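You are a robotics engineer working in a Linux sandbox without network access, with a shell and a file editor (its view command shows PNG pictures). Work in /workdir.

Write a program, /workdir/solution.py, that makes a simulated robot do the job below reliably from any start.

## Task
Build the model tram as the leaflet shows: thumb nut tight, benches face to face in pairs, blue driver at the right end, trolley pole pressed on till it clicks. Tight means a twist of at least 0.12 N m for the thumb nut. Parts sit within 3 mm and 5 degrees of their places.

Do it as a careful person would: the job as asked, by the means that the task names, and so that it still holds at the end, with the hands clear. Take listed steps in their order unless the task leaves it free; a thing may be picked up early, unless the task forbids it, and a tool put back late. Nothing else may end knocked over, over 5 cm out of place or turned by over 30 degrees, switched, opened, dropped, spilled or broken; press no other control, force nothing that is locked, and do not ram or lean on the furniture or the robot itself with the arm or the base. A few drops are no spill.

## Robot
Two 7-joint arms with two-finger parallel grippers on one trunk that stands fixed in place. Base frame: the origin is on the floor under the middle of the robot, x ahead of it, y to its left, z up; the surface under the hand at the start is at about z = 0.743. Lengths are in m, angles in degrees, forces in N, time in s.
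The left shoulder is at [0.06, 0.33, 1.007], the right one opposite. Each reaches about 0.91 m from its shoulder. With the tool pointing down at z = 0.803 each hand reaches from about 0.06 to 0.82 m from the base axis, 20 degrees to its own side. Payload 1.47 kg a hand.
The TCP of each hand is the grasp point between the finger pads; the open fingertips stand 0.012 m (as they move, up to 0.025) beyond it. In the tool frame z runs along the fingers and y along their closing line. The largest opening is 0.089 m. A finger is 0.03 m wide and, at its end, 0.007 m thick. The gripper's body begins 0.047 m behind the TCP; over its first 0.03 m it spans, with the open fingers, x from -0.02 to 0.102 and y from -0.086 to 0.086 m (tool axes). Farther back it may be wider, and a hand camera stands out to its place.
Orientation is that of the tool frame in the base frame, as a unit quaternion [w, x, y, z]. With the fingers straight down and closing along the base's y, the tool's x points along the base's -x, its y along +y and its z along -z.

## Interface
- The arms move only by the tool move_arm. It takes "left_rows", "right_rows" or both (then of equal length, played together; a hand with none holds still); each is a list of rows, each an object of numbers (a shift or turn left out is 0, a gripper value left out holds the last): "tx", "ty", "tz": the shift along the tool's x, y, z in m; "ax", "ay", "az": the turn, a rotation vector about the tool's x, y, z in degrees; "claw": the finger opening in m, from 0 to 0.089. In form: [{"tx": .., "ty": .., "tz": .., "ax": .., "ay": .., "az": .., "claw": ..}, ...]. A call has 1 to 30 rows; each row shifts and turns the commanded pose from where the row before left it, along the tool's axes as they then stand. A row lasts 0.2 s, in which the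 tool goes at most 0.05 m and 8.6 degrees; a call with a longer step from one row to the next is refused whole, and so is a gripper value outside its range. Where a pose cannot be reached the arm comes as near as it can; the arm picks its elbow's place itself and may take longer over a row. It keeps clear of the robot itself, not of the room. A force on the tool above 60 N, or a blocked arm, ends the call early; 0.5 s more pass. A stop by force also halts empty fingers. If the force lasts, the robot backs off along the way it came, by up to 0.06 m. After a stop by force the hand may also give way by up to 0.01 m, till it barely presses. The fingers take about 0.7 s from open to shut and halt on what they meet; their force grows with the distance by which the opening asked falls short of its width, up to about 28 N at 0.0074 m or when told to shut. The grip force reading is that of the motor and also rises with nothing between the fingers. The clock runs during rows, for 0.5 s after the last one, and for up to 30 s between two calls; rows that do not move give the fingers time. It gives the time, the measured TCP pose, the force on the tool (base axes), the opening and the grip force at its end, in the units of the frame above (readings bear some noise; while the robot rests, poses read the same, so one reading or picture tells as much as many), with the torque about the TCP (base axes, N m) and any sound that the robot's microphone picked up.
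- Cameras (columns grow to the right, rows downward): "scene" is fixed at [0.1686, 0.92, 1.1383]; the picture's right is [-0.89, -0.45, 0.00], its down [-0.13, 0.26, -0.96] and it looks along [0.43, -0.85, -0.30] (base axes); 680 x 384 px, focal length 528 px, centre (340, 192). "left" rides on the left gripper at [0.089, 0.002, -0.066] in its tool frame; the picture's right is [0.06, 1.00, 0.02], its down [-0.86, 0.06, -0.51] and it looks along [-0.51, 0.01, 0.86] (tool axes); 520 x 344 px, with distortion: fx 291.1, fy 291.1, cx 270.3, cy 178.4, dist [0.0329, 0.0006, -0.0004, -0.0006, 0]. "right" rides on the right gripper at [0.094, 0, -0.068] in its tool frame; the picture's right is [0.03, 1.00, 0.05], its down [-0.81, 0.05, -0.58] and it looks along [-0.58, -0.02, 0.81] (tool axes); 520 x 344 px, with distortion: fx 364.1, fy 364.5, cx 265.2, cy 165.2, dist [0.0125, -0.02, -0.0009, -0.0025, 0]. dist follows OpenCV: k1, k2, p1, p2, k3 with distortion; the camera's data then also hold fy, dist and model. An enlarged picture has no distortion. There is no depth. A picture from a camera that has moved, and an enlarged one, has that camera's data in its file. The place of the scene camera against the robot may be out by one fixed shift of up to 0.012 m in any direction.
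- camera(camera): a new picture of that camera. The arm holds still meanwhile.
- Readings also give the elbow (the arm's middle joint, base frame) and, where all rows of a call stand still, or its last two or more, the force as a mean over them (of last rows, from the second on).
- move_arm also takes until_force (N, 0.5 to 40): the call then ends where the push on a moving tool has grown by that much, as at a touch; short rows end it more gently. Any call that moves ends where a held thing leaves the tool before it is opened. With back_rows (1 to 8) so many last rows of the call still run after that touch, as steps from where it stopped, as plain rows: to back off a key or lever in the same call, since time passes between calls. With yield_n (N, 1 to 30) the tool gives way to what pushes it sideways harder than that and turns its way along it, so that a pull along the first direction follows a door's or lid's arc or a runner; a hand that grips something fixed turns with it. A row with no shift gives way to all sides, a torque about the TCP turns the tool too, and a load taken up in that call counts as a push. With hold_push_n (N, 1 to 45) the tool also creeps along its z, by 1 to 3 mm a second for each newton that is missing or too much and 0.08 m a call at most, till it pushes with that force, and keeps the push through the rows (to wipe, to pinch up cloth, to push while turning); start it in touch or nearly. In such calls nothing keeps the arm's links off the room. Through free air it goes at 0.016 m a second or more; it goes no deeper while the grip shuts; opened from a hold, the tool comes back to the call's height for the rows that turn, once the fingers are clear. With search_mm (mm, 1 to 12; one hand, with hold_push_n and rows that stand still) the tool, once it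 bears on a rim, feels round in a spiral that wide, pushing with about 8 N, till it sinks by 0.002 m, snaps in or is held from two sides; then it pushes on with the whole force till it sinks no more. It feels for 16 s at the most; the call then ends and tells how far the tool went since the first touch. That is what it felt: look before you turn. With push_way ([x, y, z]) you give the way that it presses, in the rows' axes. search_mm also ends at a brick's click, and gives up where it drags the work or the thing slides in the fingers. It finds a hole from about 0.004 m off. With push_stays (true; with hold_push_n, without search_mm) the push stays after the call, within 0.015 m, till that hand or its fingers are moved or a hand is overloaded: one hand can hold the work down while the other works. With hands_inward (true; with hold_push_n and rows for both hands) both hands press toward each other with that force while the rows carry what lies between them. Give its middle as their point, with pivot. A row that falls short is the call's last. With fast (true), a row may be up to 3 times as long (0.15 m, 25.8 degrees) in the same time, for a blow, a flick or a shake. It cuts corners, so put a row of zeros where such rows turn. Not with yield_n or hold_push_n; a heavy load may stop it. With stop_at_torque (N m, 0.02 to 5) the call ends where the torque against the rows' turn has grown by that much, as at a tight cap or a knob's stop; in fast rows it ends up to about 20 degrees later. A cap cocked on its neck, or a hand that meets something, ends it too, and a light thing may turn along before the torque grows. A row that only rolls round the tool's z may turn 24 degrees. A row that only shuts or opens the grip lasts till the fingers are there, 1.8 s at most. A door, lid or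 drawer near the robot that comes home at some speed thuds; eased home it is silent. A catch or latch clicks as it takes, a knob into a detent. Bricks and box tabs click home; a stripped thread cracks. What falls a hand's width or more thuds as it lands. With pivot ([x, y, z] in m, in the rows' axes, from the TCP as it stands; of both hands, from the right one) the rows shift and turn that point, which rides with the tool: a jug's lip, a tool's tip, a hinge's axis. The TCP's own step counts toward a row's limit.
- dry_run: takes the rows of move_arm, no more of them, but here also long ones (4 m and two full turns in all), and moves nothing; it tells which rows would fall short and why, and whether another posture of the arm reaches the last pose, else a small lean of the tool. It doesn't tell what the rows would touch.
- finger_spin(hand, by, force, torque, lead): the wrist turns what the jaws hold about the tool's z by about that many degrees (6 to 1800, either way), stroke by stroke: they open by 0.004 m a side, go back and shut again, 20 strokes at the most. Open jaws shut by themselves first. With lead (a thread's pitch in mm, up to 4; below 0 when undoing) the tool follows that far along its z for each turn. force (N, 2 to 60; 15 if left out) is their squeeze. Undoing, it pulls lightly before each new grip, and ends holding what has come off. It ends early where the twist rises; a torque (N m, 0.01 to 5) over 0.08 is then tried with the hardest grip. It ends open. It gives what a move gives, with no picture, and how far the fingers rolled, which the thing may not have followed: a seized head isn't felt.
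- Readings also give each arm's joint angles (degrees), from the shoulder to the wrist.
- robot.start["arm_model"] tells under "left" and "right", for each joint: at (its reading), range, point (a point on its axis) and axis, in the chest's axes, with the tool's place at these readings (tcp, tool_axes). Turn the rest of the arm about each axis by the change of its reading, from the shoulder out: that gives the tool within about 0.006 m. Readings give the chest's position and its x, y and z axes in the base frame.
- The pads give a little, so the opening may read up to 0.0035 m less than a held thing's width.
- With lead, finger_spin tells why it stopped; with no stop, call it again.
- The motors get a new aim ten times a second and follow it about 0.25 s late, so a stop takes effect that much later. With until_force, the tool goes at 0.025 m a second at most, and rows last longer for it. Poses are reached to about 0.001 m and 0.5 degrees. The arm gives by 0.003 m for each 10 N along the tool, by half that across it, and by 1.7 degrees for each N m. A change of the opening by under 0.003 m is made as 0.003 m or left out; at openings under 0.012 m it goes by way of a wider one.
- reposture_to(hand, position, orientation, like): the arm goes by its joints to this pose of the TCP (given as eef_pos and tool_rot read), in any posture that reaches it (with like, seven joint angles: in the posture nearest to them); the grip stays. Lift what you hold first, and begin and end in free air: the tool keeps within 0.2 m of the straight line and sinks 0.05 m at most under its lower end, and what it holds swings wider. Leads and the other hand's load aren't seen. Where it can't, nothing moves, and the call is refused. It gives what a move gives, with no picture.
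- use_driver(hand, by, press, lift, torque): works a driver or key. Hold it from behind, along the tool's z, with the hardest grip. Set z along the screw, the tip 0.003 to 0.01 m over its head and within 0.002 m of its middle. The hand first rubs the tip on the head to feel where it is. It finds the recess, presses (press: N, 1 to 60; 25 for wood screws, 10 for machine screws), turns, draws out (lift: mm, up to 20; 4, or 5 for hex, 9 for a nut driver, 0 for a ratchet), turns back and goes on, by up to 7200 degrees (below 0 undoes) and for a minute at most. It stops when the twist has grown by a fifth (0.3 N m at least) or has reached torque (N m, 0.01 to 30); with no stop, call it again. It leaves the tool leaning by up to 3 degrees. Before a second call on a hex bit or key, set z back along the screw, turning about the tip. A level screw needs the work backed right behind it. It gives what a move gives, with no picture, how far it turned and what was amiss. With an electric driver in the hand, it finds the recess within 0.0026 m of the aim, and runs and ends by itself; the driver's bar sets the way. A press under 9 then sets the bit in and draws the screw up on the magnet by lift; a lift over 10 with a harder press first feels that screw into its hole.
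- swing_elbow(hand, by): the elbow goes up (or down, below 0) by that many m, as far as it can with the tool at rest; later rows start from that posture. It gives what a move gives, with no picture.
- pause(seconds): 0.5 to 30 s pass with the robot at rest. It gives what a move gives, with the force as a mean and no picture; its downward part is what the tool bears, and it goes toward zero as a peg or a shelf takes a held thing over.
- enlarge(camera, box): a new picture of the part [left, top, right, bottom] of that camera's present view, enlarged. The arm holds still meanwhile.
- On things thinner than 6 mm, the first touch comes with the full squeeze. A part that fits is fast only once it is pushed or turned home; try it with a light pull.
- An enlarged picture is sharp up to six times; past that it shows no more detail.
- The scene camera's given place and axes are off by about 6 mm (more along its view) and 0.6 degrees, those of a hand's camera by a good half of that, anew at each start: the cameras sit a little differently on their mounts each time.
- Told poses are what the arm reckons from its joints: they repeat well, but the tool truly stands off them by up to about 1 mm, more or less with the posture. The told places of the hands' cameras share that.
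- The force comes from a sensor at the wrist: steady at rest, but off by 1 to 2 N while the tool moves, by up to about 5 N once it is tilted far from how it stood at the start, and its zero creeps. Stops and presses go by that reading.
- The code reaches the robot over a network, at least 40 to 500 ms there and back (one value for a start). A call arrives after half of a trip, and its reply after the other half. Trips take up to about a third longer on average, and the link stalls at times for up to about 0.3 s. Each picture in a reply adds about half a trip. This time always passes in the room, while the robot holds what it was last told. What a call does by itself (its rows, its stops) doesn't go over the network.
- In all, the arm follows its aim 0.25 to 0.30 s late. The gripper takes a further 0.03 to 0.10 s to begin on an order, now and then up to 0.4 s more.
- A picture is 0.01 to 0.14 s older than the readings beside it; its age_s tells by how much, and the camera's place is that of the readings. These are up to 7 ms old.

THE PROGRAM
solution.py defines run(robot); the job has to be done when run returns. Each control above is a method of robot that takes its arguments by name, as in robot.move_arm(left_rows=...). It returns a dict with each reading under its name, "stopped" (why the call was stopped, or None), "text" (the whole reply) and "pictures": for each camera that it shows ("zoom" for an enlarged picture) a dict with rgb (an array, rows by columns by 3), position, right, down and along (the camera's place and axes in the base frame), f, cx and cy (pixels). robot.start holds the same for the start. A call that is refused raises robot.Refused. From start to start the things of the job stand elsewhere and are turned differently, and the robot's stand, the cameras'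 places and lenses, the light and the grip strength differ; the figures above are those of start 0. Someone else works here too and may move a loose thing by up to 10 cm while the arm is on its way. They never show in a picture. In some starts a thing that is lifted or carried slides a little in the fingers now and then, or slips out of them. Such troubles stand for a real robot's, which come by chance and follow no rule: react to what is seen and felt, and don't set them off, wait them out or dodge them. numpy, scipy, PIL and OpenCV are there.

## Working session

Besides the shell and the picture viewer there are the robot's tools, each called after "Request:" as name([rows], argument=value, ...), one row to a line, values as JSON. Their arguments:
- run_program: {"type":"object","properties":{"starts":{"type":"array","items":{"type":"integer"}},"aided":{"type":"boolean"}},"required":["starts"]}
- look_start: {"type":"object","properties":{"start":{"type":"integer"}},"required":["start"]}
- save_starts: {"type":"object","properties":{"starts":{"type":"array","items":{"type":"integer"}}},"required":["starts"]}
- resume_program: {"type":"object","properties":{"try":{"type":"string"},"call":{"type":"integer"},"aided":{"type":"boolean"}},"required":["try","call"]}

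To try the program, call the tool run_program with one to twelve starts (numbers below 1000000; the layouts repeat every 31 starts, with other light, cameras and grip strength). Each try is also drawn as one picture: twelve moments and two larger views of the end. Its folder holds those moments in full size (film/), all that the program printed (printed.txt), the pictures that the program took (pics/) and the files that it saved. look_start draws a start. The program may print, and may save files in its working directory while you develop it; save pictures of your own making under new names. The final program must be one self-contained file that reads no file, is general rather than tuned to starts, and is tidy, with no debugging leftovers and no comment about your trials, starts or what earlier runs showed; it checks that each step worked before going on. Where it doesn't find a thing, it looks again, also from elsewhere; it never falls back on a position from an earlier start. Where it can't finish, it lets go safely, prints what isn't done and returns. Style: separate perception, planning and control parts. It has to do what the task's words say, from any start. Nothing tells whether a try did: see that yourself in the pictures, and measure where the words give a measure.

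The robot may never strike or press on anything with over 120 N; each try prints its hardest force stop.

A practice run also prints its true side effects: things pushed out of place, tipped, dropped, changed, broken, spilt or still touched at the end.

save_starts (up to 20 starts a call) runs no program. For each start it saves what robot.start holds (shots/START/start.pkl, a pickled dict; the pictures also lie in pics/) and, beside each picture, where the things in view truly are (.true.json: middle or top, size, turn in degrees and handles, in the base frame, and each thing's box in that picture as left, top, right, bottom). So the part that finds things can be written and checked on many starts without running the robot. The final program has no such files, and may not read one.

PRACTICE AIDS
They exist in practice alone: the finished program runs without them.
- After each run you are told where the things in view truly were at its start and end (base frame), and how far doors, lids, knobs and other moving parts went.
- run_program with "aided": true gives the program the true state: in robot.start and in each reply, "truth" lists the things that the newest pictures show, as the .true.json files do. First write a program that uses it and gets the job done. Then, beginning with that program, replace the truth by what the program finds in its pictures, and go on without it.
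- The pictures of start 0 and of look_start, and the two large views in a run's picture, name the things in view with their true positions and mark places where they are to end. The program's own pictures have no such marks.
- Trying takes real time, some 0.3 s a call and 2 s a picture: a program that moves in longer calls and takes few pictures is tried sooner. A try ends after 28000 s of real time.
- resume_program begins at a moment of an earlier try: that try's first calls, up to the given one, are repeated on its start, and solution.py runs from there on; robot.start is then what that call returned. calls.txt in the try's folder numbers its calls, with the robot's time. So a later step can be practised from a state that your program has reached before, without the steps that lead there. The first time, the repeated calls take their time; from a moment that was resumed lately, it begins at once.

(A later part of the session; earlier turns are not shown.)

```bash
cd /workdir; cat src/h_eyes.py; cat src/c_fit.py
```

```text
# ======================================================================================
# Control: looking at things
# ======================================================================================

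class Eyes:
    """Carries the hand cameras to where they are needed and keeps the world up to date."""
    STATIONS = ((60, 90, 15), (290, -90, 22), (500, -90, 5))
    MORE_STATIONS = ((560, -60, 0), (400, 60, 25), (170, -60, 25), (0, 45, 15))
    CALIBRATION_VIEWS = ((115, 25), (70, -12), (20, 30), (-20, -12), (-70, 30), (-115, -5))

    def __init__(self, rig, world):
        self.rig, self.world, self.table = rig, world, world.table
        self.doubted, self.refuted = set(), []

    def _tour(self, sides, stations):
        """Takes each arm to high places over its half of the table, and yields it at each."""
        for side, (y, yaw, tilt) in itertools.product(sides, stations):
            arm, outward = self.rig.use(side), SIDES[side]
            arm.open_wide()
            with contextlib.suppress(Setback):
                self.rig.reach_any(arm, (viewpoint(arm.mount, np.array([620, outward * (y - inward), self.table.level]),
                                                   490, attitude(outward * yaw, tilt, 17), 0) for inward in (0, 60, 120)))
                yield arm

    def _circle(self, target, distance, angles):
        """Takes the nearer arm around a target, and yields it at each pair of roll and tilt."""
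        for around, tilt in angles:
            arm = self.rig.nearest(target)
            arm.open_wide()
            self._look_at(arm, target, distance, heading(target - shoulder(arm.side)) + around, tilt)
            yield arm

    def _look_at(self, arm, target, distance, yaw, tilt):
        self.rig.reach_any(arm, viewpoints(self.world.terrain(), arm, target, distance, yaw, tilt))

    def get_bearings(self):
        """Finds the table's outline and height, and calibrates both cameras on the tram's floor."""
        self.table.shots, views, sightings = [], {side: [] for side in SIDES}, []
        for arm in self._tour(SIDES, self.STATIONS):
            arm.correction = np.eye(4)
            evidence = Evidence(arm.picture(), [])
            views[arm.side].append(evidence.view)
            self.table.add(evidence)
            sightings += [Sighting([evidence], body, AT_ANY_LEVEL) for blob in evidence.blobs()
                          for _, body in guesses(evidence, blob, ['floor'], [self.table.level])[:1]]
        floor = max(sightings, key=lambda sighting: sighting.score + 0.3 * min(0.7, sighting.shown), default=None)
        if not floor or floor.score < 0.62:
            raise Setback("the tram's floor was not seen")
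        self.table.outline()
        levels = [self._calibrate(self.rig.use(side), floor.body) for side in reversed(SIDES)]
        for side, arm in self.rig.arms.items():
            for view in views[side]:
                view.pose = view.pose @ arm.correction
        self.table.level = np.mean(levels)
        self.table.outline()

    def _calibrate(self, arm, floor):
        """Corrects an arm's camera from views all around the floor, and returns the height that it lies at."""
        fits = []
        for roll, tilt in self.CALIBRATION_VIEWS:
            yaw = heading(floor.middle - shoulder(arm.side)) + SIDES[arm.side] * roll
            self._look_at(arm, floor.middle, 230 + 4 * max(0, 10 - tilt), yaw, tilt)
            view = arm.picture(floor.hull)
            rough = Fit(floor, [view], freedom=AT_ANY_LEVEL, reach=14)
            fits.append(Fit(rough.body, [view], freedom=ANY_POSE, reach=2))
            floor = rough.body if fits[-1].quality > 0.6 else floor
        fits = [fit for fit in fits if fit.quality > 0.6]
        if len(fits) < 5:
            raise Setback(f'the {arm.side} camera could not be calibrated')
        arm.correction, pose = calibrate(fits)
        return pose[2, 3]

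    def survey(self):
        """Looks over the table, from more places while anything is missing."""
        for arm in self._grand_tour():
            self.scan(arm)
            if not any(map(self.world.is_short_of, COUNTS)):
                return

    def _grand_tour(self):
        return itertools.chain(self._tour(SIDES, self.STATIONS), self._tour(SIDES, self.MORE_STATIONS))

    def search_everywhere(self, kind):
        """Looks all over the table for a missing part, then closely at whatever may be it or hide it."""
        world = self.world
        world.distrust([body for body in world.movable() if len(world.of_kind(body.kind)) > world.left_to_build(body.kind)])
        self.search(kind)
        spots = [body.middle + 8 * Z for body in world.loose if body.kind in FIXTURES]
        if 'floor' in world.model:
            spots += list(apply(world.model['floor'].pose, [(x, y, 15 - abs(y)) for y in (0, -40, 40) for x in (-75, 0, 75)]))
        for spot in spots:
            if not world.of_kind(kind):
                self._follow_up(kind, spot, 40)

    def search(self, kind, point=None):
        """Looks around a point, or else from all stations, for a missing part that may lie any way and on anything."""
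        world, leads, followed = self.world, [], []
        self.doubted.add(kind)
        if point is not None:
            point = np.r_[point[:2], world.terrain().height(point) + 12]
            leads.append((0.3, point))
        for arm in self._grand_tour() if point is None else self._circle(point, 350, ((60, 15), (-60, 15), (0, 15))):
            evidence = self.scan(arm)
            leads += clues(evidence, kind, self.table) if world.is_short_of(kind) else []
            new = (spot for strength, spot in sorted(leads, key=lambda lead: -lead[0]) if strength > 0.2
                   and all(norm(spot - old) > 15 + SHAPES[kind].radius / 4 for old in followed))
            for spot in itertools.islice(new, 2):
                if world.is_short_of(kind):
                    followed.append(spot)
                    self._follow_up(kind, spot)
            if not world.is_short_of(kind) or point is None and world.of_kind(kind):
                return

    def _follow_up(self, kind, spot, spread=15):
        body = self._pin_down(kind, spot, spread + SHAPES[kind].radius / 2, self.world.known())
        if body:
            body.examined = kind not in MARKS
            self.world.note(body)

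    def _pin_down(self, kind, spot, spread, known):
        """Looks at a spot from three sides, and returns the part that lies there in whatever way, or None."""
        radius = SHAPES[kind].radius
        evidences = [Evidence(arm.picture(spot + (radius + spread + 8) * np.vstack([np.eye(3), -np.eye(3)])), known)
                     for arm in self._circle(spot, 200 + radius, ((100, -15), (0, 0), (-100, -15)))]
        body = find_in_any_pose(evidences, kind, spot, spread)
        return body and body.at(at_rest(body, self.table.level))

    def scan(self, arm):
        """Takes in all that a camera sees from where it is, and returns the evidence of its wide view."""
        world, level = self.world, self.table.level
        wide = Evidence(arm.picture(), world.known())
        world.loose = [body for body in world.loose if not wide.denies(body)]
        kinds = [kind for kind in COUNTS if world.left_to_build(kind)]
        wide.explain(world.known())
        for blob in wide.blobs():
            spot = wide.view.on_level(blob.mean(0), level)
            if not wide.is_worth_a_look(blob, spot) or self.table.edge_gap(spot) < 0:
                continue
            corners = wide.view.on_level([blob.min(0) - 10, blob.max(0) + 10], level)
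            close = Evidence(arm.picture(corners), world.known())
            for body in recognise(close, kinds, level):
                if (world.is_short_of(body.kind) or not self.doubted) and not any(map(body.is_same, self.refuted)):
                    world.note(body)
            wide.explain(world.known())
            if wide.covered[blob[:, 1], blob[:, 0]].mean() < 0.2 and any(close.sharpness(b) > 0.4 for b in close.main_blobs()):
                world.note(stray(wide.view, blob, level))
        return wide

    def doubt(self, body):
        self.doubted.add(body.kind)
        body.examined = False

    def examine(self, body):
        """Looks closer where needed: at how a part that may have fallen lies, at a mark, or into the rack."""
        if body.examined:
            return
        if body.kind in (*self.doubted, 'pole'):
            found = self._pin_down(body.kind, body.middle, 12, self.world.known(body))
            if not found:
                self.refuted.append(body)
                self._give_up_on(body)
            body.pose = found.pose
        if body.kind in MARKS:
            self._read_mark(body)
        if body.kind == 'rack':
            self._check_slots(body)
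        body.examined = True

    def _give_up_on(self, body):
        self.world.forget(body)
        raise Lost(f'the {body.kind} is not where it was', body.kind, body.middle)

    def _fit_or_forget(self, body, views, freedom, reach):
        fit = Fit(body, views, self.world.known(body), freedom, reach)
        paints, _ = Evidence(views[-1], self.world.known(body)).rate(fit.body)
        if fit.quality + paints < 1.15 or fit.quality < (0.45 if body.kind in self.doubted else 0.55):
            self._give_up_on(body)
        return fit.pose

    def _read_mark(self, body):
        arm = self.rig.nearest(body.middle)
        arm.open_wide()
        outward = heading(body.middle - shoulder(arm.side))
        for face in sorted(ENDS, key=lambda face: abs(abs(wrap(heading(face * body.pose[:3, 1]) - outward)) - 110)):
            self._look_at(arm, apply(body.pose, face * body.shape.high * Y), 240, heading(face * body.pose[:3, 1]), 0)
            view, others = arm.picture(body.surroundings(6)), self.world.known(body)
            body.pose = self._fit_or_forget(body, [view], RESTING, 5)
            front, back = sorted((body.pose, body.pose @ ABOUT_FACE[body.kind]), key=lambda p: apply(inv(p), view.eye)[1])
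            strength = mark_strength(view, body.at(front), others)
            if strength is not None:
                body.pose = Fit(body.at(front if strength > 0.3 else back), [view], others, RESTING, 2).pose
                return
        raise Setback(f'the front of the {body.kind} cannot be seen')

    def _check_slots(self, rack):
        arm = self.rig.nearest(rack.middle)
        arm.open_wide()
        outward = heading(rack.middle - shoulder(arm.side))
        self._look_at(arm, rack.middle, 260, outward + wrap(2 * (heading(rack.pose[:, 1]) - outward)) / 2, 0)
        self.world.forget(rack)
        evidence = Evidence(arm.picture(rack.surroundings(55)), self.world.known())
        best = max((Sighting([evidence], Body('rack', rack.pose, shape), reach=7)
                    for shape in VARIANTS['rack'] + VARIANTS['full rack']), key=lambda sighting: sighting.score)
        for body in best.body.members() if best.is_sound else ():
            body.examined = body.kind == 'rack'
            self.world.note(body)

    def locate(self, arm, body):
        """Finds the exact pose of a loose body in front of the hand."""
        looks_round = body.kind in FIGURES and abs(body.pose[2, 2]) > 0.9
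        freedom = RESTING * (1, 1, 1, 1, 1, 0.001 if looks_round else 1)
        body.pose = self._fit_or_forget(body, [arm.picture(body.surroundings(10))], freedom, 7)

    def find_model(self):
        """Looks for the model from high above, in case that it was moved."""
        model, others = self.world.assembly('plinth', True)
        for arm in self._circle(model.middle, 420, ((0, 15), (50, 15), (-50, 15))):
            sighting = find_again(Evidence(arm.picture(), others), model)
            if sighting.is_sound:
                self.world.move_model(self.world.model['plinth'], sighting.body.pose)
                return
        raise Setback('the model cannot be found')

    def check_load(self, arm, views, freedom=IN_FINGERS):
        """Finds how the held part sits in the fingers; it may have slid."""
        held, others, axes = arm.carried, self.world.known(), arm.pose[:3, :3]
        steady = Fit(held, views, others, freedom, 2, axes)
        slid = Fit(held, views, others, SLIDING, 10, axes)
        best = slid if slid.quality > steady.quality + 0.08 else steady
        if best.quality < 0.35 or not arm.holds():
            raise Setback(f'the {held.kind} does not sit right in the fingers')
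        arm.load.pose = inv(arm.pose) @ best.pose

    def line_up(self, arm, seat, first):
        """Finds, in the same pictures, the held part and what it goes on."""
        if first:
            plinth = self.world.model['plinth']
            self.world.move_model(plinth, shift(z=self.table.level - plinth.pose[2, 3]) @ plinth.pose)
        (base, others), held = self.world.assembly(seat.base), arm.carried
        views = [arm.picture()]
        if held.shape.radius < 50:
            views.append(arm.picture(np.vstack([held.hull, held.at(self.world.place_of(seat)).surroundings(8)])))
        self.check_load(arm, views)
        if seat.kind == 'pole':
            arm.load.pose = inv(arm.pose) @ swivelled(views[-1], arm.carried)
        fit = Fit(base, views, [*others, arm.carried], *((NUDGED, 6) if first else (UNMOVED, 1.5)))
        if fit.quality > 0.55:
            self.world.move_model(self.world.model[seat.base], fit.pose)
        elif first:
            raise Lost('the model is not where it was', 'plinth', base.middle)

    def floor_skew(self, arm, helper):
        """Finds the floor and the plinth each by itself, and returns the angle between them; zero if it does not show."""
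        world, view = self.world, arm.picture()
        floor, plinth = (Fit(world.model[name], [view], [*world.known(world.model[name]), helper.hand], NUDGED, 6)
                         for name in ('floor', 'plinth'))
        if min(floor.quality, plinth.quality) < 0.6:
            return 0.0
        world.move_model(world.model['floor'], floor.pose)
        world.model['plinth'].pose = plinth.pose
        return wrap(heading(floor.pose[:, 0]) - heading(plinth.pose[:, 0]))

    def check_heading(self, arm, seat):
        """Makes sure that the pole points along the roof; once it has clicked, it no longer turns."""
        pole = self.world.model[seat.name]
        view = arm.picture(pole.surroundings(15))
        fit = Fit(pole.at(shift(z=LOOSE_HEIGHTS['pole']) @ pole.pose), [view], self.world.known(pole), SEATED, 2)
        found = pole.at(swivelled(view, fit.body))
        if fit.quality > 0.5 and abs(gap(found.pose, pole.pose)[5]) > 2.2:
            del self.world.model[seat.name]
            found.examined = True
            self.world.note(found)
            raise Changed(f'the {seat.name} points aside')

    def check_seated(self, arm, seat):
        """Makes sure that a part which was let go sits in its place, in doubt from two more sides."""
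        part = self.world.model[seat.name]
        if self._is_seated(part, seat, [arm.picture(part.surroundings(20))]):
            return
        self.find_model()
        views = [arm.picture(part.surroundings(20)) for arm in self._circle(part.middle, 230, ((60, 10), (-60, 10)))]
        if not self._is_seated(part, seat, views):
            del self.world.model[seat.name]
            raise Lost(f'the {seat.name} does not sit in its place', seat.kind, part.middle)

    def _is_seated(self, part, seat, views):
        world = self.world
        base, others = world.assembly(seat.base, but=part)
        below = Fit(base, views, others, NUDGED, 4)
        if below.quality > 0.5 and below.count > 80:
            world.move_model(world.model[seat.base], below.pose)
        snug, free = (Fit(part, views, world.known(part), freedom, reach) for freedom, reach in ((SEATED, 2), (LET_GO, 5)))
        fit = free if free.quality > snug.quality + 0.15 else snug
        if fit.quality < 0.5 or not sits_at(fit.body, part.pose):
            return False
        part.pose = shift(*fit.pose[:2, 3], part.pose[2, 3]) @ turn(Z * (heading(fit.pose[:, 1]) - 90))
        return True


# ======================================================================================
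# Perception: fitting known shapes to the edges in pictures
# ======================================================================================

def tint(rgb):
    """Two colour ratios that shading leaves alone and a colour cast only shifts."""
    r, g, b = np.moveaxis(np.log(np.asarray(rgb, np.float32) + 10), -1, 0)
    return np.stack([r - g, (r + g) / 2 - b], -1)


def lightness(rgb):
    return np.log(np.asarray(rgb, np.float32).mean(-1) + 10)


TINTS, LIGHTNESSES = tint(list(COLOURS.values())), lightness(list(COLOURS.values()))

# How far a fit may shift a body along and turn it about three axes.
ANY_POSE = np.array([20, 20, 20, 30, 30, 30.0])
AT_ANY_LEVEL = np.array([20, 20, 10, 0.01, 0.01, 30])
RESTING = np.array([20, 20, 0.15, 0.01, 0.01, 30])
LYING = np.array([20, 20, 1, 4, 4, 30.0])
SEATED = np.array([1, 1, 0.4, 0.01, 0.01, 1])
NUDGED = np.array([5, 5, 0.4, 0.01, 0.01, 2])
LET_GO = np.array([2, 2, 0.7, 2, 2, 4])
UNMOVED = np.array([0.5, 0.5, 0.15, 0.01, 0.01, 0.15])
IN_FINGERS = np.array([1.5, 0.4, 0.2, 0.2, 0.6, 0.3])
HANDED_OVER = np.array([2, 0.4, 2, 1, 1.5, 1.5])
SLIDING = np.array([10, 0.5, 10, 0.5, 15, 0.5])


def table_colour(image):
    """The colour of the greenest wide area in a picture."""
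    smooth = cv2.blur(image, (9, 9))
    r, g, b = np.moveaxis(np.log(smooth + 4), -1, 0)
    greenness = np.minimum(g - r, g - b)
    return np.median(smooth[greenness > np.percentile(greenness, 95) - 0.08], 0)


class View:
    """A picture without distortion, its camera's pose, the fingers in it, and the table's colour."""

    def __init__(self, picture, pose, fingers=(), green=None):
        self.rgb, self.pose, self.fingers = picture['rgb'], pose, list(fingers)
        self.f, self.centre = picture['f'], np.array([picture['cx'], picture['cy']]) - 0.5
        self.size = np.array(self.rgb.shape[1::-1])
        self.soft = cv2.GaussianBlur(self.rgb.astype(np.float32), (0, 0), 0.7)
        self.green = table_colour(self.soft) if green is None else green

    @property
    def eye(self):
        return self.pose[:3, 3]

    def project(self, points):
        local = apply(inv(self.pose), points)
        return local[..., :2] / np.maximum(local[..., 2:], 1) * self.f + self.centre

    def rays(self, pixels):
        flat = (np.asarray(pixels) - self.centre) / self.f
        return unit(np.concatenate([flat, np.ones_like(flat[..., :1])], -1) @ self.pose[:3, :3].T)

    def on_level(self, pixels, z):
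        rays = self.rays(pixels)
        return self.eye + rays * (z - self.eye[2]) / np.minimum(rays[..., 2:], -1e-3)

    def shows(self, pixels, margin=0):
        return ((pixels >= margin) & (pixels <= self.size - 1 - margin)).all(-1)

    def sample(self, pixels, image=None):
        pixels = np.asarray(pixels, np.float32)
        return cv2.remap(self.soft if image is None else image, pixels[..., 0], pixels[..., 1],
                         cv2.INTER_LINEAR, borderMode=cv2.BORDER_REPLICATE)

    def pixel_size(self, point):
        return (point - self.eye) @ self.pose[:3, 2] / self.f


class Trace:
    """Points on a body's visible edges, and the picture's edges found across each of them."""

    def __init__(self, view, body, others, reach, count=500):
        self.view, self.pixel = view, max(view.pixel_size(body.middle), 0.02)
        self._pick_points(body, count)
        self._keep_visible(body, others)
        self.reach = int(np.clip(reach / self.pixel, 4, 70))
        if len(self.points):
            self._find_edges()

    def _keep(self, good):
        for name in ('points', 'pixels', 'across', 'source'):
            setattr(self, name, getattr(self, name)[good])

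    def _pick_points(self, body, count):
        view, shape = self.view, body.shape
        edges = shape.outline(apply(inv(body.pose), view.eye))
        ends = view.project(apply(body.pose, shape.vertices[edges]))
        length = np.minimum(norm(ends[:, 1] - ends[:, 0]), 1500)
        total = np.cumsum(length)
        marks = np.arange(1, total[-1], np.clip(total[-1] / (3 * count), 2, 12))
        edge = np.searchsorted(total, marks)
        share = (1 - (total[edge] - marks) / length[edge])[:, None]
        self.source = np.c_[edges[edge], share]
        self.points = shape.vertices[edges[edge, 0]] * (1 - share) + shape.vertices[edges[edge, 1]] * share
        self.pixels = view.project(apply(body.pose, self.points))
        self.across = unit(ends[edge, 1] - ends[edge, 0])[:, ::-1] * (1, -1)
        self._keep(view.shows(self.pixels, 3))

    def _keep_visible(self, body, others):
        view, count = self.view, len(self.points)
        aside = self.across * np.clip(0.25 / self.pixel, 1, 2.5)
        rays = view.rays(np.vstack([self.pixels - aside, self.pixels + aside]))
        depth, normal, paint, owner = (a.reshape(2, count, *a.shape[1:])
                                       for a in cast([body, *others, *view.fingers], view.eye, rays))
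        behind = depth - norm(apply(body.pose, self.points) - view.eye)
        slack = 1.2 + 2 * self.pixel
        seen = ((np.abs(behind) < slack) & (owner == 0)).any(0) & ((behind > -slack) | (owner == 0)).all(0)
        seen &= behind.max(0) > -slack / 2
        painted = paint[0] != paint[1]
        good = seen & (painted | ((normal[0] * normal[1]).sum(1) < 0.8) | (np.ptp(depth, axis=0) > 4))
        self.contrast = (TINTS[paint[1]] - TINTS[paint[0]])[good]
        self.weight = np.where(painted, 1.0, 0.5)[good]
        self._keep(good)

    def _find_edges(self):
        steps = np.arange(-self.reach - 2, self.reach + 3)
        line = self.pixels[:, None] + steps[:, None] * self.across[:, None]
        along = (self.across[:, ::-1] * (1, -1))[:, None]
        colour = np.mean([self.view.sample(line + k * along) for k in (-2, -1, 0, 1, 2)], 0)
        rise = norm(colour[:, 2:] - colour[:, :-2])
        before, here, after = rise[:, :-2], rise[:, 1:-1], rise[:, 2:]
        hue, light = tint(colour), lightness(colour)
        miss = norm(hue[:, 4:] - hue[:, :-4] - 0.85 * self.contrast[:, None])
        leeway = 0.2 + 0.35 * norm(self.contrast)[:, None] + 0.4 * np.abs(light[:, 4:] - light[:, :-4])
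        agrees = np.exp(-0.5 * (miss / leeway) ** 2)
        clear = (here / (3 + 0.06 * colour[:, 2:-2].mean(2))) ** 2
        score = clear / (1 + clear) * (0.1 + 0.9 * agrees) * ((here > before) & (here >= after))
        place = steps[2:-2] + np.clip((after - before) / np.maximum(4 * here - 2 * before - 2 * after, 1e-6), -.5, .5)
        best = np.argsort(-score, 1)[:, :6]
        self.score, self.offset = np.take_along_axis(score, best, 1), np.take_along_axis(place, best, 1)

    def travel(self, pose):
        """How many pixels each point has moved across its edge with the body at a pose."""
        return ((self.view.project(apply(pose, self.points)) - self.pixels) * self.across).sum(1)

    def slopes(self, pose, about):
        """Each point's travel for a unit step of the body, in each of its six freedoms."""
        points = apply(pose, self.points)
        local = apply(inv(self.view.pose), points)
        pull = np.c_[self.across, -(self.across * local[:, :2]).sum(1) / local[:, 2]] * (self.view.f / local[:, 2:])
        pull = pull @ self.view.pose[:3, :3].T
        return np.c_[pull, np.radians(np.cross(points - about, pull))]

    def match(self, pose, blur):
        """For each point, the way to the edges near it and how much they count."""
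        way = self.offset - self.travel(pose)[:, None]
        near = self.score * np.exp(-0.5 * (way / blur) ** 2)
        total = near.sum(1)
        sharp = near ** 2
        return (sharp * way).sum(1) / (sharp.sum(1) + 1e-12), self.weight * total / (total + 0.25)

    def support(self, pose):
        way = self.offset - self.travel(pose)[:, None]
        blur = max(1.2, 0.25 / self.pixel)
        return (np.minimum(1, self.score * 1.6) * np.exp(-0.5 * (way / blur) ** 2)).max(1)


class Fit:
    """A body's pose as fitted to views; quality is the share of its edges that were found."""

    def __init__(self, body, views, others=(), freedom=RESTING, reach=4.0, axes=np.eye(3)):
        self.body, self.views, self.others = body.at(body.pose), views, others
        self.start, self.axes = body.pose, np.kron(np.eye(2), axes)
        self.freedom = np.asarray(freedom, float)
        self.stiffness = self.axes @ np.diag(self.freedom ** -2) @ self.axes.T
        self.quality, self.count, self.knowledge = 0.0, 0, self.stiffness
        while self._trace(reach):
            if reach > 1.0:
                self._sweep(reach)
            self._settle(reach)
            if reach <= 1.0:
                self._judge()
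                break
            reach = max(1.0, reach / 3)

    @property
    def pose(self):
        return self.body.pose

    def _trace(self, reach):
        traces = [Trace(view, self.body, self.others, 1.3 * reach) for view in self.views]
        self.traces = [t for t in traces if len(t.points) >= 12]
        return bool(self.traces)

    def _sweep(self, reach):
        """Tries many small steps at once and takes the one that lays most edges on edges."""
        limit = np.minimum(2 * self.freedom, np.repeat([reach, min(15, np.degrees(reach / self.body.shape.radius))], 3))
        slopes = [t.slopes(self.pose, self.body.middle) @ self.axes for t in self.traces]
        draws = np.random.default_rng(0).uniform(-1, 1, (1200, 6)) * limit
        draws[0] = 0
        best = np.zeros(6)
        for scale in (1, 0.3):
            steps = np.clip(best + draws * scale, -limit, limit)
            total = np.zeros(len(steps))
            for t, slope in zip(self.traces, slopes):
                some = np.arange(0, len(slope), 1 + len(slope) // 300)
                blur = max(1.0, 0.2 * scale * reach / t.pixel)
                grid = np.arange(-t.reach - 1, t.reach + 2)
                field = (t.score[some, :, None] * np.exp(-0.5 * ((t.offset[some, :, None] - grid) / blur) ** 2)).max(1)
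                field[:, [0, -1]] = 0
                cell = np.clip(np.rint(slope[some] @ steps.T).astype(int) + t.reach + 1, 0, len(grid) - 1)
                total += t.weight[some] @ np.take_along_axis(field, cell, 1) / t.weight[some].sum()
            best = steps[np.argmax(total - 0.004 * ((steps / limit) ** 2).sum(1))]
        self.body.pose = nudge(self.pose, self.axes @ best, self.body.middle)

    def _settle(self, reach):
        for share in (0.3, 0.25, 0.2, 0.15, 0.15, 0.12, 0.12, 0.12):
            middle = self.body.middle
            matrix = self.stiffness.copy()
            pull = -self.stiffness @ gap(self.pose, self.start, self.body.shape.middle)
            for t in self.traces:
                way, weight = t.match(self.pose, max(1.0, share * min(reach, 3) / t.pixel, 0.2 / t.pixel))
                slope = t.slopes(self.pose, middle)
                weight = weight * min(1, 60 / len(way)) / max(0.7, 0.12 / t.pixel) ** 2
                matrix += slope.T @ (slope * weight[:, None])
                pull += slope.T @ (way * weight)
            self.body.pose = nudge(self.pose, np.linalg.solve(matrix, pull), middle)
            self.knowledge = matrix

    def _judge(self):
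        found = sum(t.weight @ t.support(self.pose) for t in self.traces)
        self.quality = found / sum(t.weight.sum() for t in self.traces)
        self.count = sum(len(t.points) for t in self.traces)


def calibrate(fits):
    """The correction to a camera's told place, and the true pose of the flat thing that it saw in fits."""
    middle = fits[0].body.shape.middle
    rough = shift(*fits[0].pose[:3, 3]) @ turn(Z * heading(fits[0].pose[:3, 0]))
    arm_error = np.diag(np.repeat([0.3, 0.08], 3) ** 2)
    weights = [np.linalg.inv(np.linalg.cholesky(np.linalg.inv(fit.knowledge) + arm_error)) for fit in fits]

    def unpack(p):
        return shift(*p[:3]) @ turn(p[3:6]), nudge(rough, np.r_[p[6:9], 0, 0, p[9]])

    def misses(p):
        correction, pose = unpack(p)
        seeming = [fit.views[0].pose @ inv(correction) @ inv(fit.views[0].pose) @ pose for fit in fits]
        return np.concatenate([p[:3] / 4, p[3:6] / 0.6,
                               *[w @ gap(s, fit.pose, middle) for w, s, fit in zip(weights, seeming, fits)]])

    plain = least_squares(misses, np.zeros(10)).x
    return unpack(least_squares(misses, plain, loss='soft_l1', f_scale=2).x)
```

```bash
cd /workdir; cat src/i_hands.py
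```

```text
# ======================================================================================
# Control: taking, handing over, setting down and building in
# ======================================================================================

class Hands:
    """Carries out plans, checking each step by touch and by sight."""
    STROKE, PITCH = 240.0, 1.0
    ASTRIDE, SQUARE = 9.0, 0.7
    PECKS = [0.45 * np.sqrt(k) * apply(turn(Z * 137.5 * k), X)[:2] for k in range(20)]
    PECKS_ASLANT = [(x, 0) for x in (0, 0, 1.1, -1.1, 2.2, -2.2)]

    def __init__(self, rig, eyes, world):
        self.rig, self.eyes, self.world = rig, eyes, world

    def take(self, plan):
        arm = self._approach(plan, plan.width + SPREAD)
        self._grasp(arm, plan)
        self.world.loose.remove(plan.body)
        arm.follow([shift(z=14) @ arm.aim], 5)
        return arm

    def push(self, plan):
        arm = self._approach(plan, 0)
        self._come_down(arm, plan)
        self.world.loose.remove(plan.body)
        arm.feel(shift(*(plan.goal - plan.body.pose)[:2, 3]) @ arm.pose, 4, 6)
        self._back_off(arm)

    def _approach(self, plan, opening):
        """Brings a hand before the body of a plan and takes a last look at that; returns the arm."""
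        arm, expected = self.rig.use(plan.side), plan.tool
        arm.set_opening(opening)
        self.rig.reach(arm, expected @ BACKED_OFF)
        self.eyes.locate(arm, plan.body)
        if norm(gap(plan.tool, expected)) > 7:
            raise Changed(f'the {plan.body.kind} lies a little differently')
        return arm

    def _come_down(self, arm, plan):
        tool = plan.tool
        arm.settle(tool @ BACKED_OFF, 1)
        touched = arm.feel(tool @ shift(z=-5), 5) or arm.feel(tool, 1.5)
        if touched and norm(gap(arm.pose, tool)[:3]) > 3:
            self._back_off(arm)
            raise Setback(f'the fingers met something on their way to the {plan.body.kind}')
        if touched:
            arm.follow([shift(z=1.5) @ arm.aim])

    def _grasp(self, arm, plan):
        body, tool = plan.body, plan.tool
        self._come_down(arm, plan)
        arm.set_opening(0)
        arm.width = max(arm.opening, 4) if plan.manner == 'rough' else plan.width
        if not arm.holds():
            self._let_go(arm)
            raise Setback(f'the fingers did not close on the {body.kind}')
        nominal = inv(plan.grip)
        arm.load = body.at(nudge(nominal, gap(inv(arm.pose) @ tool, np.eye(4)) * (1, 0, 1, 0, 1, 0), np.zeros(3)))
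        arm.load.examined = True

    def _back_off(self, arm):
        arm.follow([within_reach(arm.aim @ BACKED_OFF, arm.side)], 12)

    def _let_go(self, arm):
        arm.load = None
        arm.set_opening(arm.width + 10)
        self._back_off(arm)

    def hand_over(self, giver, plan):
        """Lets the other hand take the held part, and returns that arm."""
        onward, taker = plan.onward, self.rig.arms[plan.onward.side]
        self.eyes.check_load(giver, [giver.picture(giver.carried.surroundings(10))])
        self.rig.reach(giver, plan.goal @ inv(giver.load.pose))
        taker.set_opening(onward.width + SPREAD)
        self.rig.reach(taker, giver.carried.pose @ onward.grip @ BACKED_OFF, [giver.hand, giver.carried])
        views = [arm.picture(giver.carried.surroundings(10)) for arm in (giver, taker)]
        views[1].fingers += views[0].fingers
        self.eyes.check_load(giver, views)
        self._grasp(taker, replace(onward, body=giver.carried))
        self._let_go(giver)
        giver.follow([shift(0, 70 * SIDES[giver.side], 30) @ giver.aim])
        self.rig.park(giver)
        self.eyes.check_load(taker, [taker.picture(taker.carried.surroundings(5))], HANDED_OVER)
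        return taker

    def set_down(self, arm, plan):
        """Stands the held part on the table; if it was turned over, it will be looked at again."""
        goal = plan.goal
        self.rig.reach(arm, shift(z=22) @ goal @ inv(arm.load.pose))
        self.eyes.check_load(arm, [arm.picture(arm.carried.surroundings(10))])
        arm.settle(shift(z=10) @ goal @ inv(arm.load.pose), 1)
        body = self._lower(arm, goal)
        body.examined = True
        if goal[2, :3] @ plan.body.pose[2, :3] < 0.999:
            self.eyes.doubt(body)

    def put_away(self, arm, on_the_spot=False):
        """Frees a hand of a part that may have turned in it, feeling its way down from well above the table."""
        arm.load.examined = False
        if not on_the_spot:
            goals = Planner(self.world, arm.carried).set_downs(arm)
            self.rig.reach_any(arm, (shift(z=40) @ goal @ inv(arm.load.pose) for goal in goals))
        return self._lower(arm, shift(z=self.world.table.level - arm.carried.hull[:, 2].min()) @ arm.carried.pose)

    def _lower(self, arm, goal):
        arm.feel(shift(z=-5) @ goal @ inv(arm.load.pose), 1.5, 3)
        body = arm.load.at(shift(*(arm.carried.pose - goal)[:2, 3]) @ goal)
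        self.world.note(body)
        self._let_go(arm)
        return body

    def build_in(self, arm, seat, plan):
        """Brings the held part over its seat, lowers it in and lets go."""
        self.rig.listen()
        likeness = inv(plan.ending)
        arm.load.pose = arm.load.pose @ likeness
        self.rig.reach_any(arm, easiest_first(lookouts(self.world, seat) @ inv(arm.load.pose), arm.side))
        self.eyes.line_up(arm, seat, True)
        if not is_grip_usable(seat.kind, gap(arm.load.pose, inv(plan.grip) @ likeness)):
            raise Setback(f'the {seat.name} slid too far in the fingers')
        entry = best_entry(arm, self.world.place_of(seat))
        hover = self._tool_over(arm, seat, seat.depth + 4, slanted(entry, (-1.5, -1.5)))
        arm.settle(shift(z=arm.pose[2, 3] - hover[2, 3]) @ hover, 1)
        if arm.feel(hover, 4):
            raise Setback(f'the {seat.name} met something above its place')
        self._insert(arm, seat, entry)
        if seat.kind == 'nut':
            return self._tighten(arm, seat)
        self.world.fill(seat)
        self._let_go(arm)
        if seat.kind == 'pole' and not self.rig.clicked:
            self.eyes.check_heading(arm, seat)
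        self.eyes.check_seated(arm, seat)

    def _tool_over(self, arm, seat, height, slant=np.eye(4)):
        return shift(z=height) @ self.world.place_of(seat) @ slant @ inv(arm.load.pose)

    def _height(self, arm, seat):
        return arm.carried.pose[2, 3] - self.world.place_of(seat)[2, 3]

    def _insert(self, arm, seat, entry):
        """Lowers the part till it bears, at slightly different spots till it sinks as far as it goes without force."""
        for attempt, (x, y) in enumerate(self.PECKS_ASLANT if entry else self.PECKS):
            if entry or attempt % 5 == 0:
                self.eyes.line_up(arm, seat, False)
            if entry:
                self._slip_in(arm, seat, entry, 2.5 if attempt else 1.5, shift(x, y))
            else:
                arm.settle(self._tool_over(arm, seat, seat.depth + 3, shift(x, y)), 2)
            arm.feel(self._tool_over(arm, seat, 3 if seat.kind == 'pole' else -5, shift(x, y)), 1.5)
            if self._height(arm, seat) < LOOSE_HEIGHTS.get(seat.kind, 0) + 2.7:
                return
            arm.follow([shift(z=4) @ arm.aim])
        raise Setback(f'the {seat.name} does not go in')

    def _slip_in(self, arm, seat, entry, leeway, aside):
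        """Dips a corner of the foot into its pocket, then slides it to each wall in turn and rights it there."""
        offsets, shares = [-leeway, -leeway], [1, 1]
        slants = [aside @ slanted(entry, offsets)]
        dipped = self._tool_over(arm, seat, 0, slants[0])
        arm.settle(shift(z=seat.depth + 2.5) @ dipped, 1)
        arm.feel(shift(z=-3) @ dipped, 1.2, 3)
        height = arm.pose[2, 3] - dipped[2, 3] - 1
        for k in range(len(entry)):
            for offsets[k], shares[k] in ((leeway / 2, 1), (leeway, 0), (0, 0)):
                slants.append(aside @ slanted(entry, offsets, shares))
        arm.follow([nudge(self._tool_over(arm, seat, height, slant), arm.offset) for slant in slants], 1)

    def _tighten(self, arm, seat):
        """Screws the nut tight while the other hand keeps the plinth from turning along."""
        helper = self._hold_down(arm)
        if self._screw_down(arm, seat):
            self.world.fill(seat)
            with contextlib.suppress(Setback):
                self._square_floor(arm, helper)
        with contextlib.suppress(Setback):
            self._let_go(arm)
            helper.follow([shift(z=10) @ helper.aim], 5)
            self._back_off(helper)
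            self.rig.park(arm)
            self.eyes.find_model()
        if seat.name not in self.world.model:
            raise GiveUp('the thumb nut does not get tight')

    def _hold_down(self, turning):
        helper = self.rig.arms[OTHER[turning.side]]
        helper.set_opening(0)
        tools = holding_down(self.world, helper.side)
        self.rig.reach_any(helper, (shift(z=10) @ tool @ BACKED_OFF for tool in tools), [turning.hand])
        helper.settle(helper.aim @ inv(BACKED_OFF), 1)
        if not helper.feel(shift(z=-16) @ helper.pose, 1.5):
            raise Setback('the plinth was not felt')
        helper.keep_pressing(14)
        return helper

    def _screw_down(self, arm, seat):
        """Turns the nut down its post stroke by stroke, and tells whether it got tight."""
        height = self._height(arm, seat)
        for _ in range(20):
            with contextlib.suppress(Setback):
                arm.set_opening(arm.width + 10)
                arm.twist(30 * round((arm.roll - self.STROKE / 2) / 30), 23)
                arm.settle(shift(*self.world.place_of(seat)[:3, 3] + Z * height - arm.carried.pose[:3, 3]) @ arm.pose, 1)
                roll, unloaded = arm.roll, arm.torque[2]
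                arm.set_opening(0)
                arm.twist(self.STROKE, 6 if height < 1.5 else 20, stop_at_torque=0.12)
                height = max(0.0, height - self.PITCH * (roll - arm.roll) / 360)
                if height < 2 and (arm.stopped or arm.torque[2] - unloaded > 0.08) and self._draw_tight(arm, unloaded):
                    return True
        return False

    def _draw_tight(self, arm, unloaded):
        """Turns on in small steps till the nut bears a twist well over the one asked for, as read at rest."""
        for twist in np.linspace(0.2, 0.15, 20):
            if arm.roll < -140:
                break
            arm.twist(4, 2)
            if arm.torque[2] - unloaded > twist:
                return True
        return False

    def _square_floor(self, arm, helper):
        """Turns the floor back in line with the plinth if screwing has skewed it, and draws the nut tight again."""
        floor, (grips, _), on_nut = self.world.model['floor'], seating_grips('floor'), arm.pose
        grip = min(grips.poses, key=lambda grip: abs(Posture(floor.pose @ grip, arm.side).roll))
        plan, arm.load = Plan(0, arm.side, floor, grip, grips.widths[0]), None
        arm.set_opening(plan.width + SPREAD)
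        arm.twist(arm.roll - Posture(plan.tool, arm.side).roll, 23)
        skew = self.eyes.floor_skew(arm, helper)
        if abs(skew) < self.SQUARE:
            return
        self._come_down(arm, plan)
        for give in (0.3, 0.6, 0.9):
            if abs(skew) > self.SQUARE:
                arm.settle(plan.tool, 1)
                arm.set_opening(0)
                arm.twist(skew + np.sign(skew) * give, 1)
                arm.set_opening(plan.width + SPREAD)
                skew = self.eyes.floor_skew(arm, helper)
        flats = 30 * round(heading((inv(on_nut) @ arm.pose)[:, 0]) / 30)
        arm.settle(shift(*(floor.pose - on_nut)[:2, 3]) @ on_nut @ turn(Z * flats), 1)
        unloaded = arm.torque[2]
        arm.set_opening(0)
        self._draw_tight(arm, unloaded)

    def press_on(self, seat):
        """Presses the pole with the fingertips astride its rod, and tells whether it has clicked."""
        if self.rig.clicked:
            return True
        top = self.world.place_of(seat) @ shift(z=POLE_BASE_HEIGHT + tip_length(self.ASTRIDE))
        tools = np.array([top @ turn(Z * flip) @ DOWN for flip in (0, 180)])
        arms = list(self.rig.arms.values())
        costs = np.array([[Posture(tool, arm.side).strain + norm(gap(tool, arm.pose)) / 100 for tool in tools] for arm in arms])
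        which, flip = np.unravel_index(costs.argmin(), costs.shape)
        arm, tool = self.rig.use(arms[which].side), tools[flip]
        self.rig.reach(arm, tool @ BACKED_OFF)
        arm.settle(shift(z=20) @ tool, 2)
        arm.set_opening(self.ASTRIDE)
        if not arm.feel(shift(z=-8) @ tool, 1.5):
            raise Setback('the trolley pole was not felt')
        arm.press_till_click((12, 20, 28, 36, 45, 45))
        self._back_off(arm)
        return self.rig.clicked
```

```bash
cd /workdir; cat src/g_control.py
```

```text
# ======================================================================================
# Control: one arm with its gripper and camera
# ======================================================================================

class Setback(Exception):
    """A step did not work out; it may be tried again."""


class Changed(Setback):
    """A plan no longer fits what is seen."""


class Lost(Setback):
    """A part is no longer at the point where it was."""

    def __init__(self, reason, kind, point):
        super().__init__(reason)
        self.kind, self.point = kind, point


class Stuck(Setback):
    """No part of a kind is known that can be got at."""

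    def __init__(self, reason, kind):
        super().__init__(reason)
        self.kind = kind


class GiveUp(Exception):
    """The job cannot be finished."""


def camera_pose(picture):
    left, _, right = np.linalg.svd(np.array([picture['right'], picture['down'], picture['along']]).T)
    pose = shift(*1000 * np.asarray(picture['position']))
    pose[:3, :3] = left @ right
    return pose


def rows_through(start, poses, stride=49.0, twist=8.5):
    """The rows of move_arm that lead from a pose through others, in steps of limited size."""
    rows = []
    for pose in poses:
        way = inv(start) @ pose
        rotation = rotvec_of(way)
        count = max(1, int(np.ceil(norm(way[:3, 3]) / stride - 1e-6)), int(np.ceil(norm(rotation) / twist)))
        for done in range(count):
            step = np.r_[apply(turn(-rotation * done / count), way[:3, 3]) / 1000, rotation] / count
            rows.append(dict(zip(('tx', 'ty', 'tz', 'ax', 'ay', 'az'), step.tolist())))
        start = pose
    return rows


class Arm:
    """Moves one hand, keeping track of the pose it was told (aim) and the one it reads (pose)."""

    def __init__(self, robot, side):
        self.robot, self.side, self.clicked = robot, side, False
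        self._read(robot.start)
        self.home, self.aim, self.offset = self.pose, self.pose, np.zeros(6)
        self.lens = robot.start['pictures'].get(side) or robot.camera(camera=side)['pictures'][side]
        self.told_mount = inv(self.pose) @ camera_pose(self.lens)
        self.correction, self.green = np.eye(4), None
        self.load, self.width = None, 0.0

    def _read(self, reply):
        side = self.side
        self.pose = shift(*1000 * np.asarray(reply[f'{side}_eef_pos']))
        self.pose[:3, :3] = Rotation.from_quat(np.roll(reply[f'{side}_tool_rot'], -1)).as_matrix()
        self.force = np.asarray(reply[f'{side}_ft_force'], float)
        self.torque = np.asarray(reply[f'{side}_ft_torque'], float)
        self.opening = 1000 * reply[f'{side}_opening']
        self.joints = np.asarray(reply[f'{side}_joint angles'], float)
        self.roll = SIDES[side] * self.joints[6]
        self.elbow = 1000 * np.asarray(reply[f'{side}_elbow'])
        self.stopped = reply['stopped']
        self.clicked |= bool(re.search('heard:.*(snap|click)', reply['text']))

    @property
    def mount(self):
        return self.told_mount @ self.correction

    @property
    def hand(self):
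        return Body('hand', self.pose, hand_at(round(self.opening)).shape)

    @property
    def carried(self):
        return self.load.at(self.pose @ self.load.pose)

    def play(self, rows, **options):
        """Runs rows, and tells whether all of them ran."""
        for first in range(0, len(rows), 30):
            self._read(self.robot.move_arm(**{f'{self.side}_rows': rows[first:first + 30]}, **options))
            if self.stopped:
                self.aim, self.offset = self.pose, np.zeros(6)
                return False
        return True

    def follow(self, poses, stride=49.0):
        """Goes through poses in free air."""
        rows = rows_through(self.aim, poses, stride) + [{}]
        self.aim = poses[-1]
        finished = self.play(rows)
        self.check_grip()
        if not finished:
            raise Setback(f'the {self.side} arm was stopped: {self.stopped}')
        miss = gap(self.pose, self.aim)
        if norm(miss[:3]) > 8 or norm(miss[3:]) > 3:
            self.aim = self.pose
            raise Setback(f'the {self.side} arm fell short')

    def can_follow(self, poses):
        some = [poses[k] for k in np.unique(np.linspace(0, len(poses) - 1, 28).round().astype(int))]
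        reply = self.robot.dry_run(**{f'{self.side}_rows': rows_through(self.aim, some, 2000, 180)})
        return 'every row is in reach' in reply['text']

    def settle(self, goal, tries=3):
        """Goes to a near goal, and learns from a few tries how far the arm stands off its aim there."""
        offsets = [gap(self.aim, self.pose)]
        for _ in range(tries):
            aim = nudge(goal, np.mean(offsets, 0))
            self.follow([shift(z=3) @ aim, aim, aim], 10)
            offsets.append(gap(self.aim, self.pose))
        self.offset = np.mean(offsets, 0)

    def feel(self, goal, stride, force=4.0):
        """Goes straight toward a near goal, and tells whether it touched something on the way."""
        aim = nudge(goal, self.offset)
        rows, self.aim = rows_through(self.aim, [aim], stride), aim
        finished = self.play(rows, until_force=force)
        self.check_grip()
        return not finished

    def press_till_click(self, forces):
        """Pushes along the tool with one force after the other till a click is heard, and eases off."""
        for force in forces:
            if not self.clicked:
                self.play([{}] * 15, hold_push_n=force)
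        self.play([{}] * 15, hold_push_n=1)
        self.aim, self.offset = self.pose, np.zeros(6)

    def keep_pressing(self, force):
        """Pushes straight down, and goes on with that till the hand is moved again."""
        self.play([{}] * 12, hold_push_n=force, push_way=(-self.pose[2, :3]).tolist(), push_stays=True)
        self.aim, self.offset = self.pose, np.zeros(6)

    def travel(self, poses, table):
        """Follows a route leg by leg; on long ways the elbow drifts to a side, and is put back up in between."""
        while poses:
            if self._is_askew(table):
                self.follow(poses[:1])
                self._straighten()
            count = int(np.clip((table.wall_gap(self.elbow) - 90) / 9, 4, 15))
            self.follow(poses[:count], 25 if self.load else 49)
            poses = poses[count:]

    def _is_askew(self, table):
        way, elbow = unit(Posture(self.pose, self.side).wrist - shoulder(self.side)), self.elbow - shoulder(self.side)
        hinge = unit(np.cross(Z, way))
        outward = SIDES[self.side] * heading((elbow @ np.cross(way, hinge), elbow @ hinge))
        return abs(self.joints[2]) > 40 or not -25 < outward < (6 if table.wall_gap(self.elbow) < 135 else 25)

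    def _straighten(self):
        goal = within_reach(shift(z=70) @ self.aim, self.side)
        posture, like = Posture(goal, self.side), self.joints * (0, 1, 0, 1, 0, 1, 0)
        like[[0, 4, 6]] = SIDES[self.side] * np.array([-heading(posture.wrist - shoulder(self.side)), posture.twist, posture.roll])
        with contextlib.suppress(self.robot.Refused):
            self._read(self.robot.reposture_to(
                hand=self.side, position=(goal[:3, 3] / 1000).tolist(), like=like.tolist(),
                orientation=np.roll(Rotation.from_matrix(goal[:3, :3]).as_quat(), 1).tolist()))
            self.aim = self.pose if self.stopped else goal

    def twist(self, angle, rate, **options):
        """Rolls the tool about its own axis, and tells whether it got all the way."""
        self.aim, count = self.aim @ turn(Z * angle), int(abs(angle) / rate) + 1
        return self.play([{'az': angle / count}] * count, **options)

    def set_opening(self, opening):
        self.play([{'claw': float(np.clip(opening, 0, WIDEST)) / 1000}])

    def open_wide(self):
        if self.opening < WIDEST - 4:
            self.set_opening(WIDEST)

    def holds(self):
        """Whether the fingers stand at the width of what they should hold."""
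        return max(0.5, self.width - 3.5) < self.opening < self.width + 2

    def check_grip(self):
        if self.load and ('left the tool' in (self.stopped or '') or self.opening < min(3.0, 0.3 * self.width)):
            dropped, self.load = self.carried, None
            raise Lost(f'the {dropped.kind} slipped out of the fingers', dropped.kind, dropped.middle)

    def picture(self, points=None):
        """A view through the hand's camera: all that it sees, or enlarged around points."""
        lens = self.lens
        size = np.array(lens['rgb'].shape[1::-1])
        low, high = np.zeros(2), size
        if points is not None:
            local = apply(inv(self.pose @ self.mount), points)
            flat = np.clip(local[:, :2] / np.maximum(local[:, 2:], 1), -1.2, 1.2)
            pixels = flat * (1 + lens['dist'][0] * dot(flat, flat)) * lens['f'] + (lens['cx'], lens['cy'])
            low, high = np.clip(pixels.min(0) - 2, 0, size), np.clip(pixels.max(0) + 2, 0, size)
        half = size / 2 * np.clip(((high - low) / size).max(), 0.17, 1)
        middle = np.clip((low + high) / 2, half, size - half)
        box = np.rint(np.r_[middle - half, middle + half]).astype(int).tolist()
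        picture = self.robot.enlarge(camera=self.side, box=box)['pictures']['zoom']
        view = View(picture, camera_pose(picture) @ self.correction, fingers_at(self.pose, self.opening), self.green)
        self.green = view.green
        return view


class Rig:
    """Both arms over the table: while one works, the other waits at its own side."""

    def __init__(self, robot, world):
        self.world, self.arms = world, {side: Arm(robot, side) for side in SIDES}

    @property
    def clicked(self):
        return any(arm.clicked for arm in self.arms.values())

    def listen(self):
        """Forgets the clicks heard so far."""
        for arm in self.arms.values():
            arm.clicked = False

    def use(self, side):
        for arm in self.arms.values():
            if arm.side != side:
                self.park(arm)
        return self.arms[side]

    def nearest(self, point):
        return self.use('left' if point[1] > 0 else 'right')

    def park(self, arm):
        goal = waiting_pose(self.world.table, arm.side)
        if norm(gap(arm.aim, goal)) > 10:
            self.reach(arm, goal)

    def reach_any(self, arm, goals, obstacles=()):
        """Goes over the things on the table to an early one of some poses, skipping more of them after each failure."""
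        terrain = Terrain(self.world.table, [*self.world.bodies(), *obstacles])
        for number, goal in zip(range(129), goals):
            poses = number in (0, 1, 2, 4, 8, 16, 32, 64, 128) and terrain.route(arm, goal)
            if poses and arm.can_follow(poses):
                return arm.travel(poses, self.world.table)
        raise Setback(f'the {arm.side} arm has no way to its goal')

    def reach(self, arm, goal, obstacles=()):
        self.reach_any(arm, [goal], obstacles)
```

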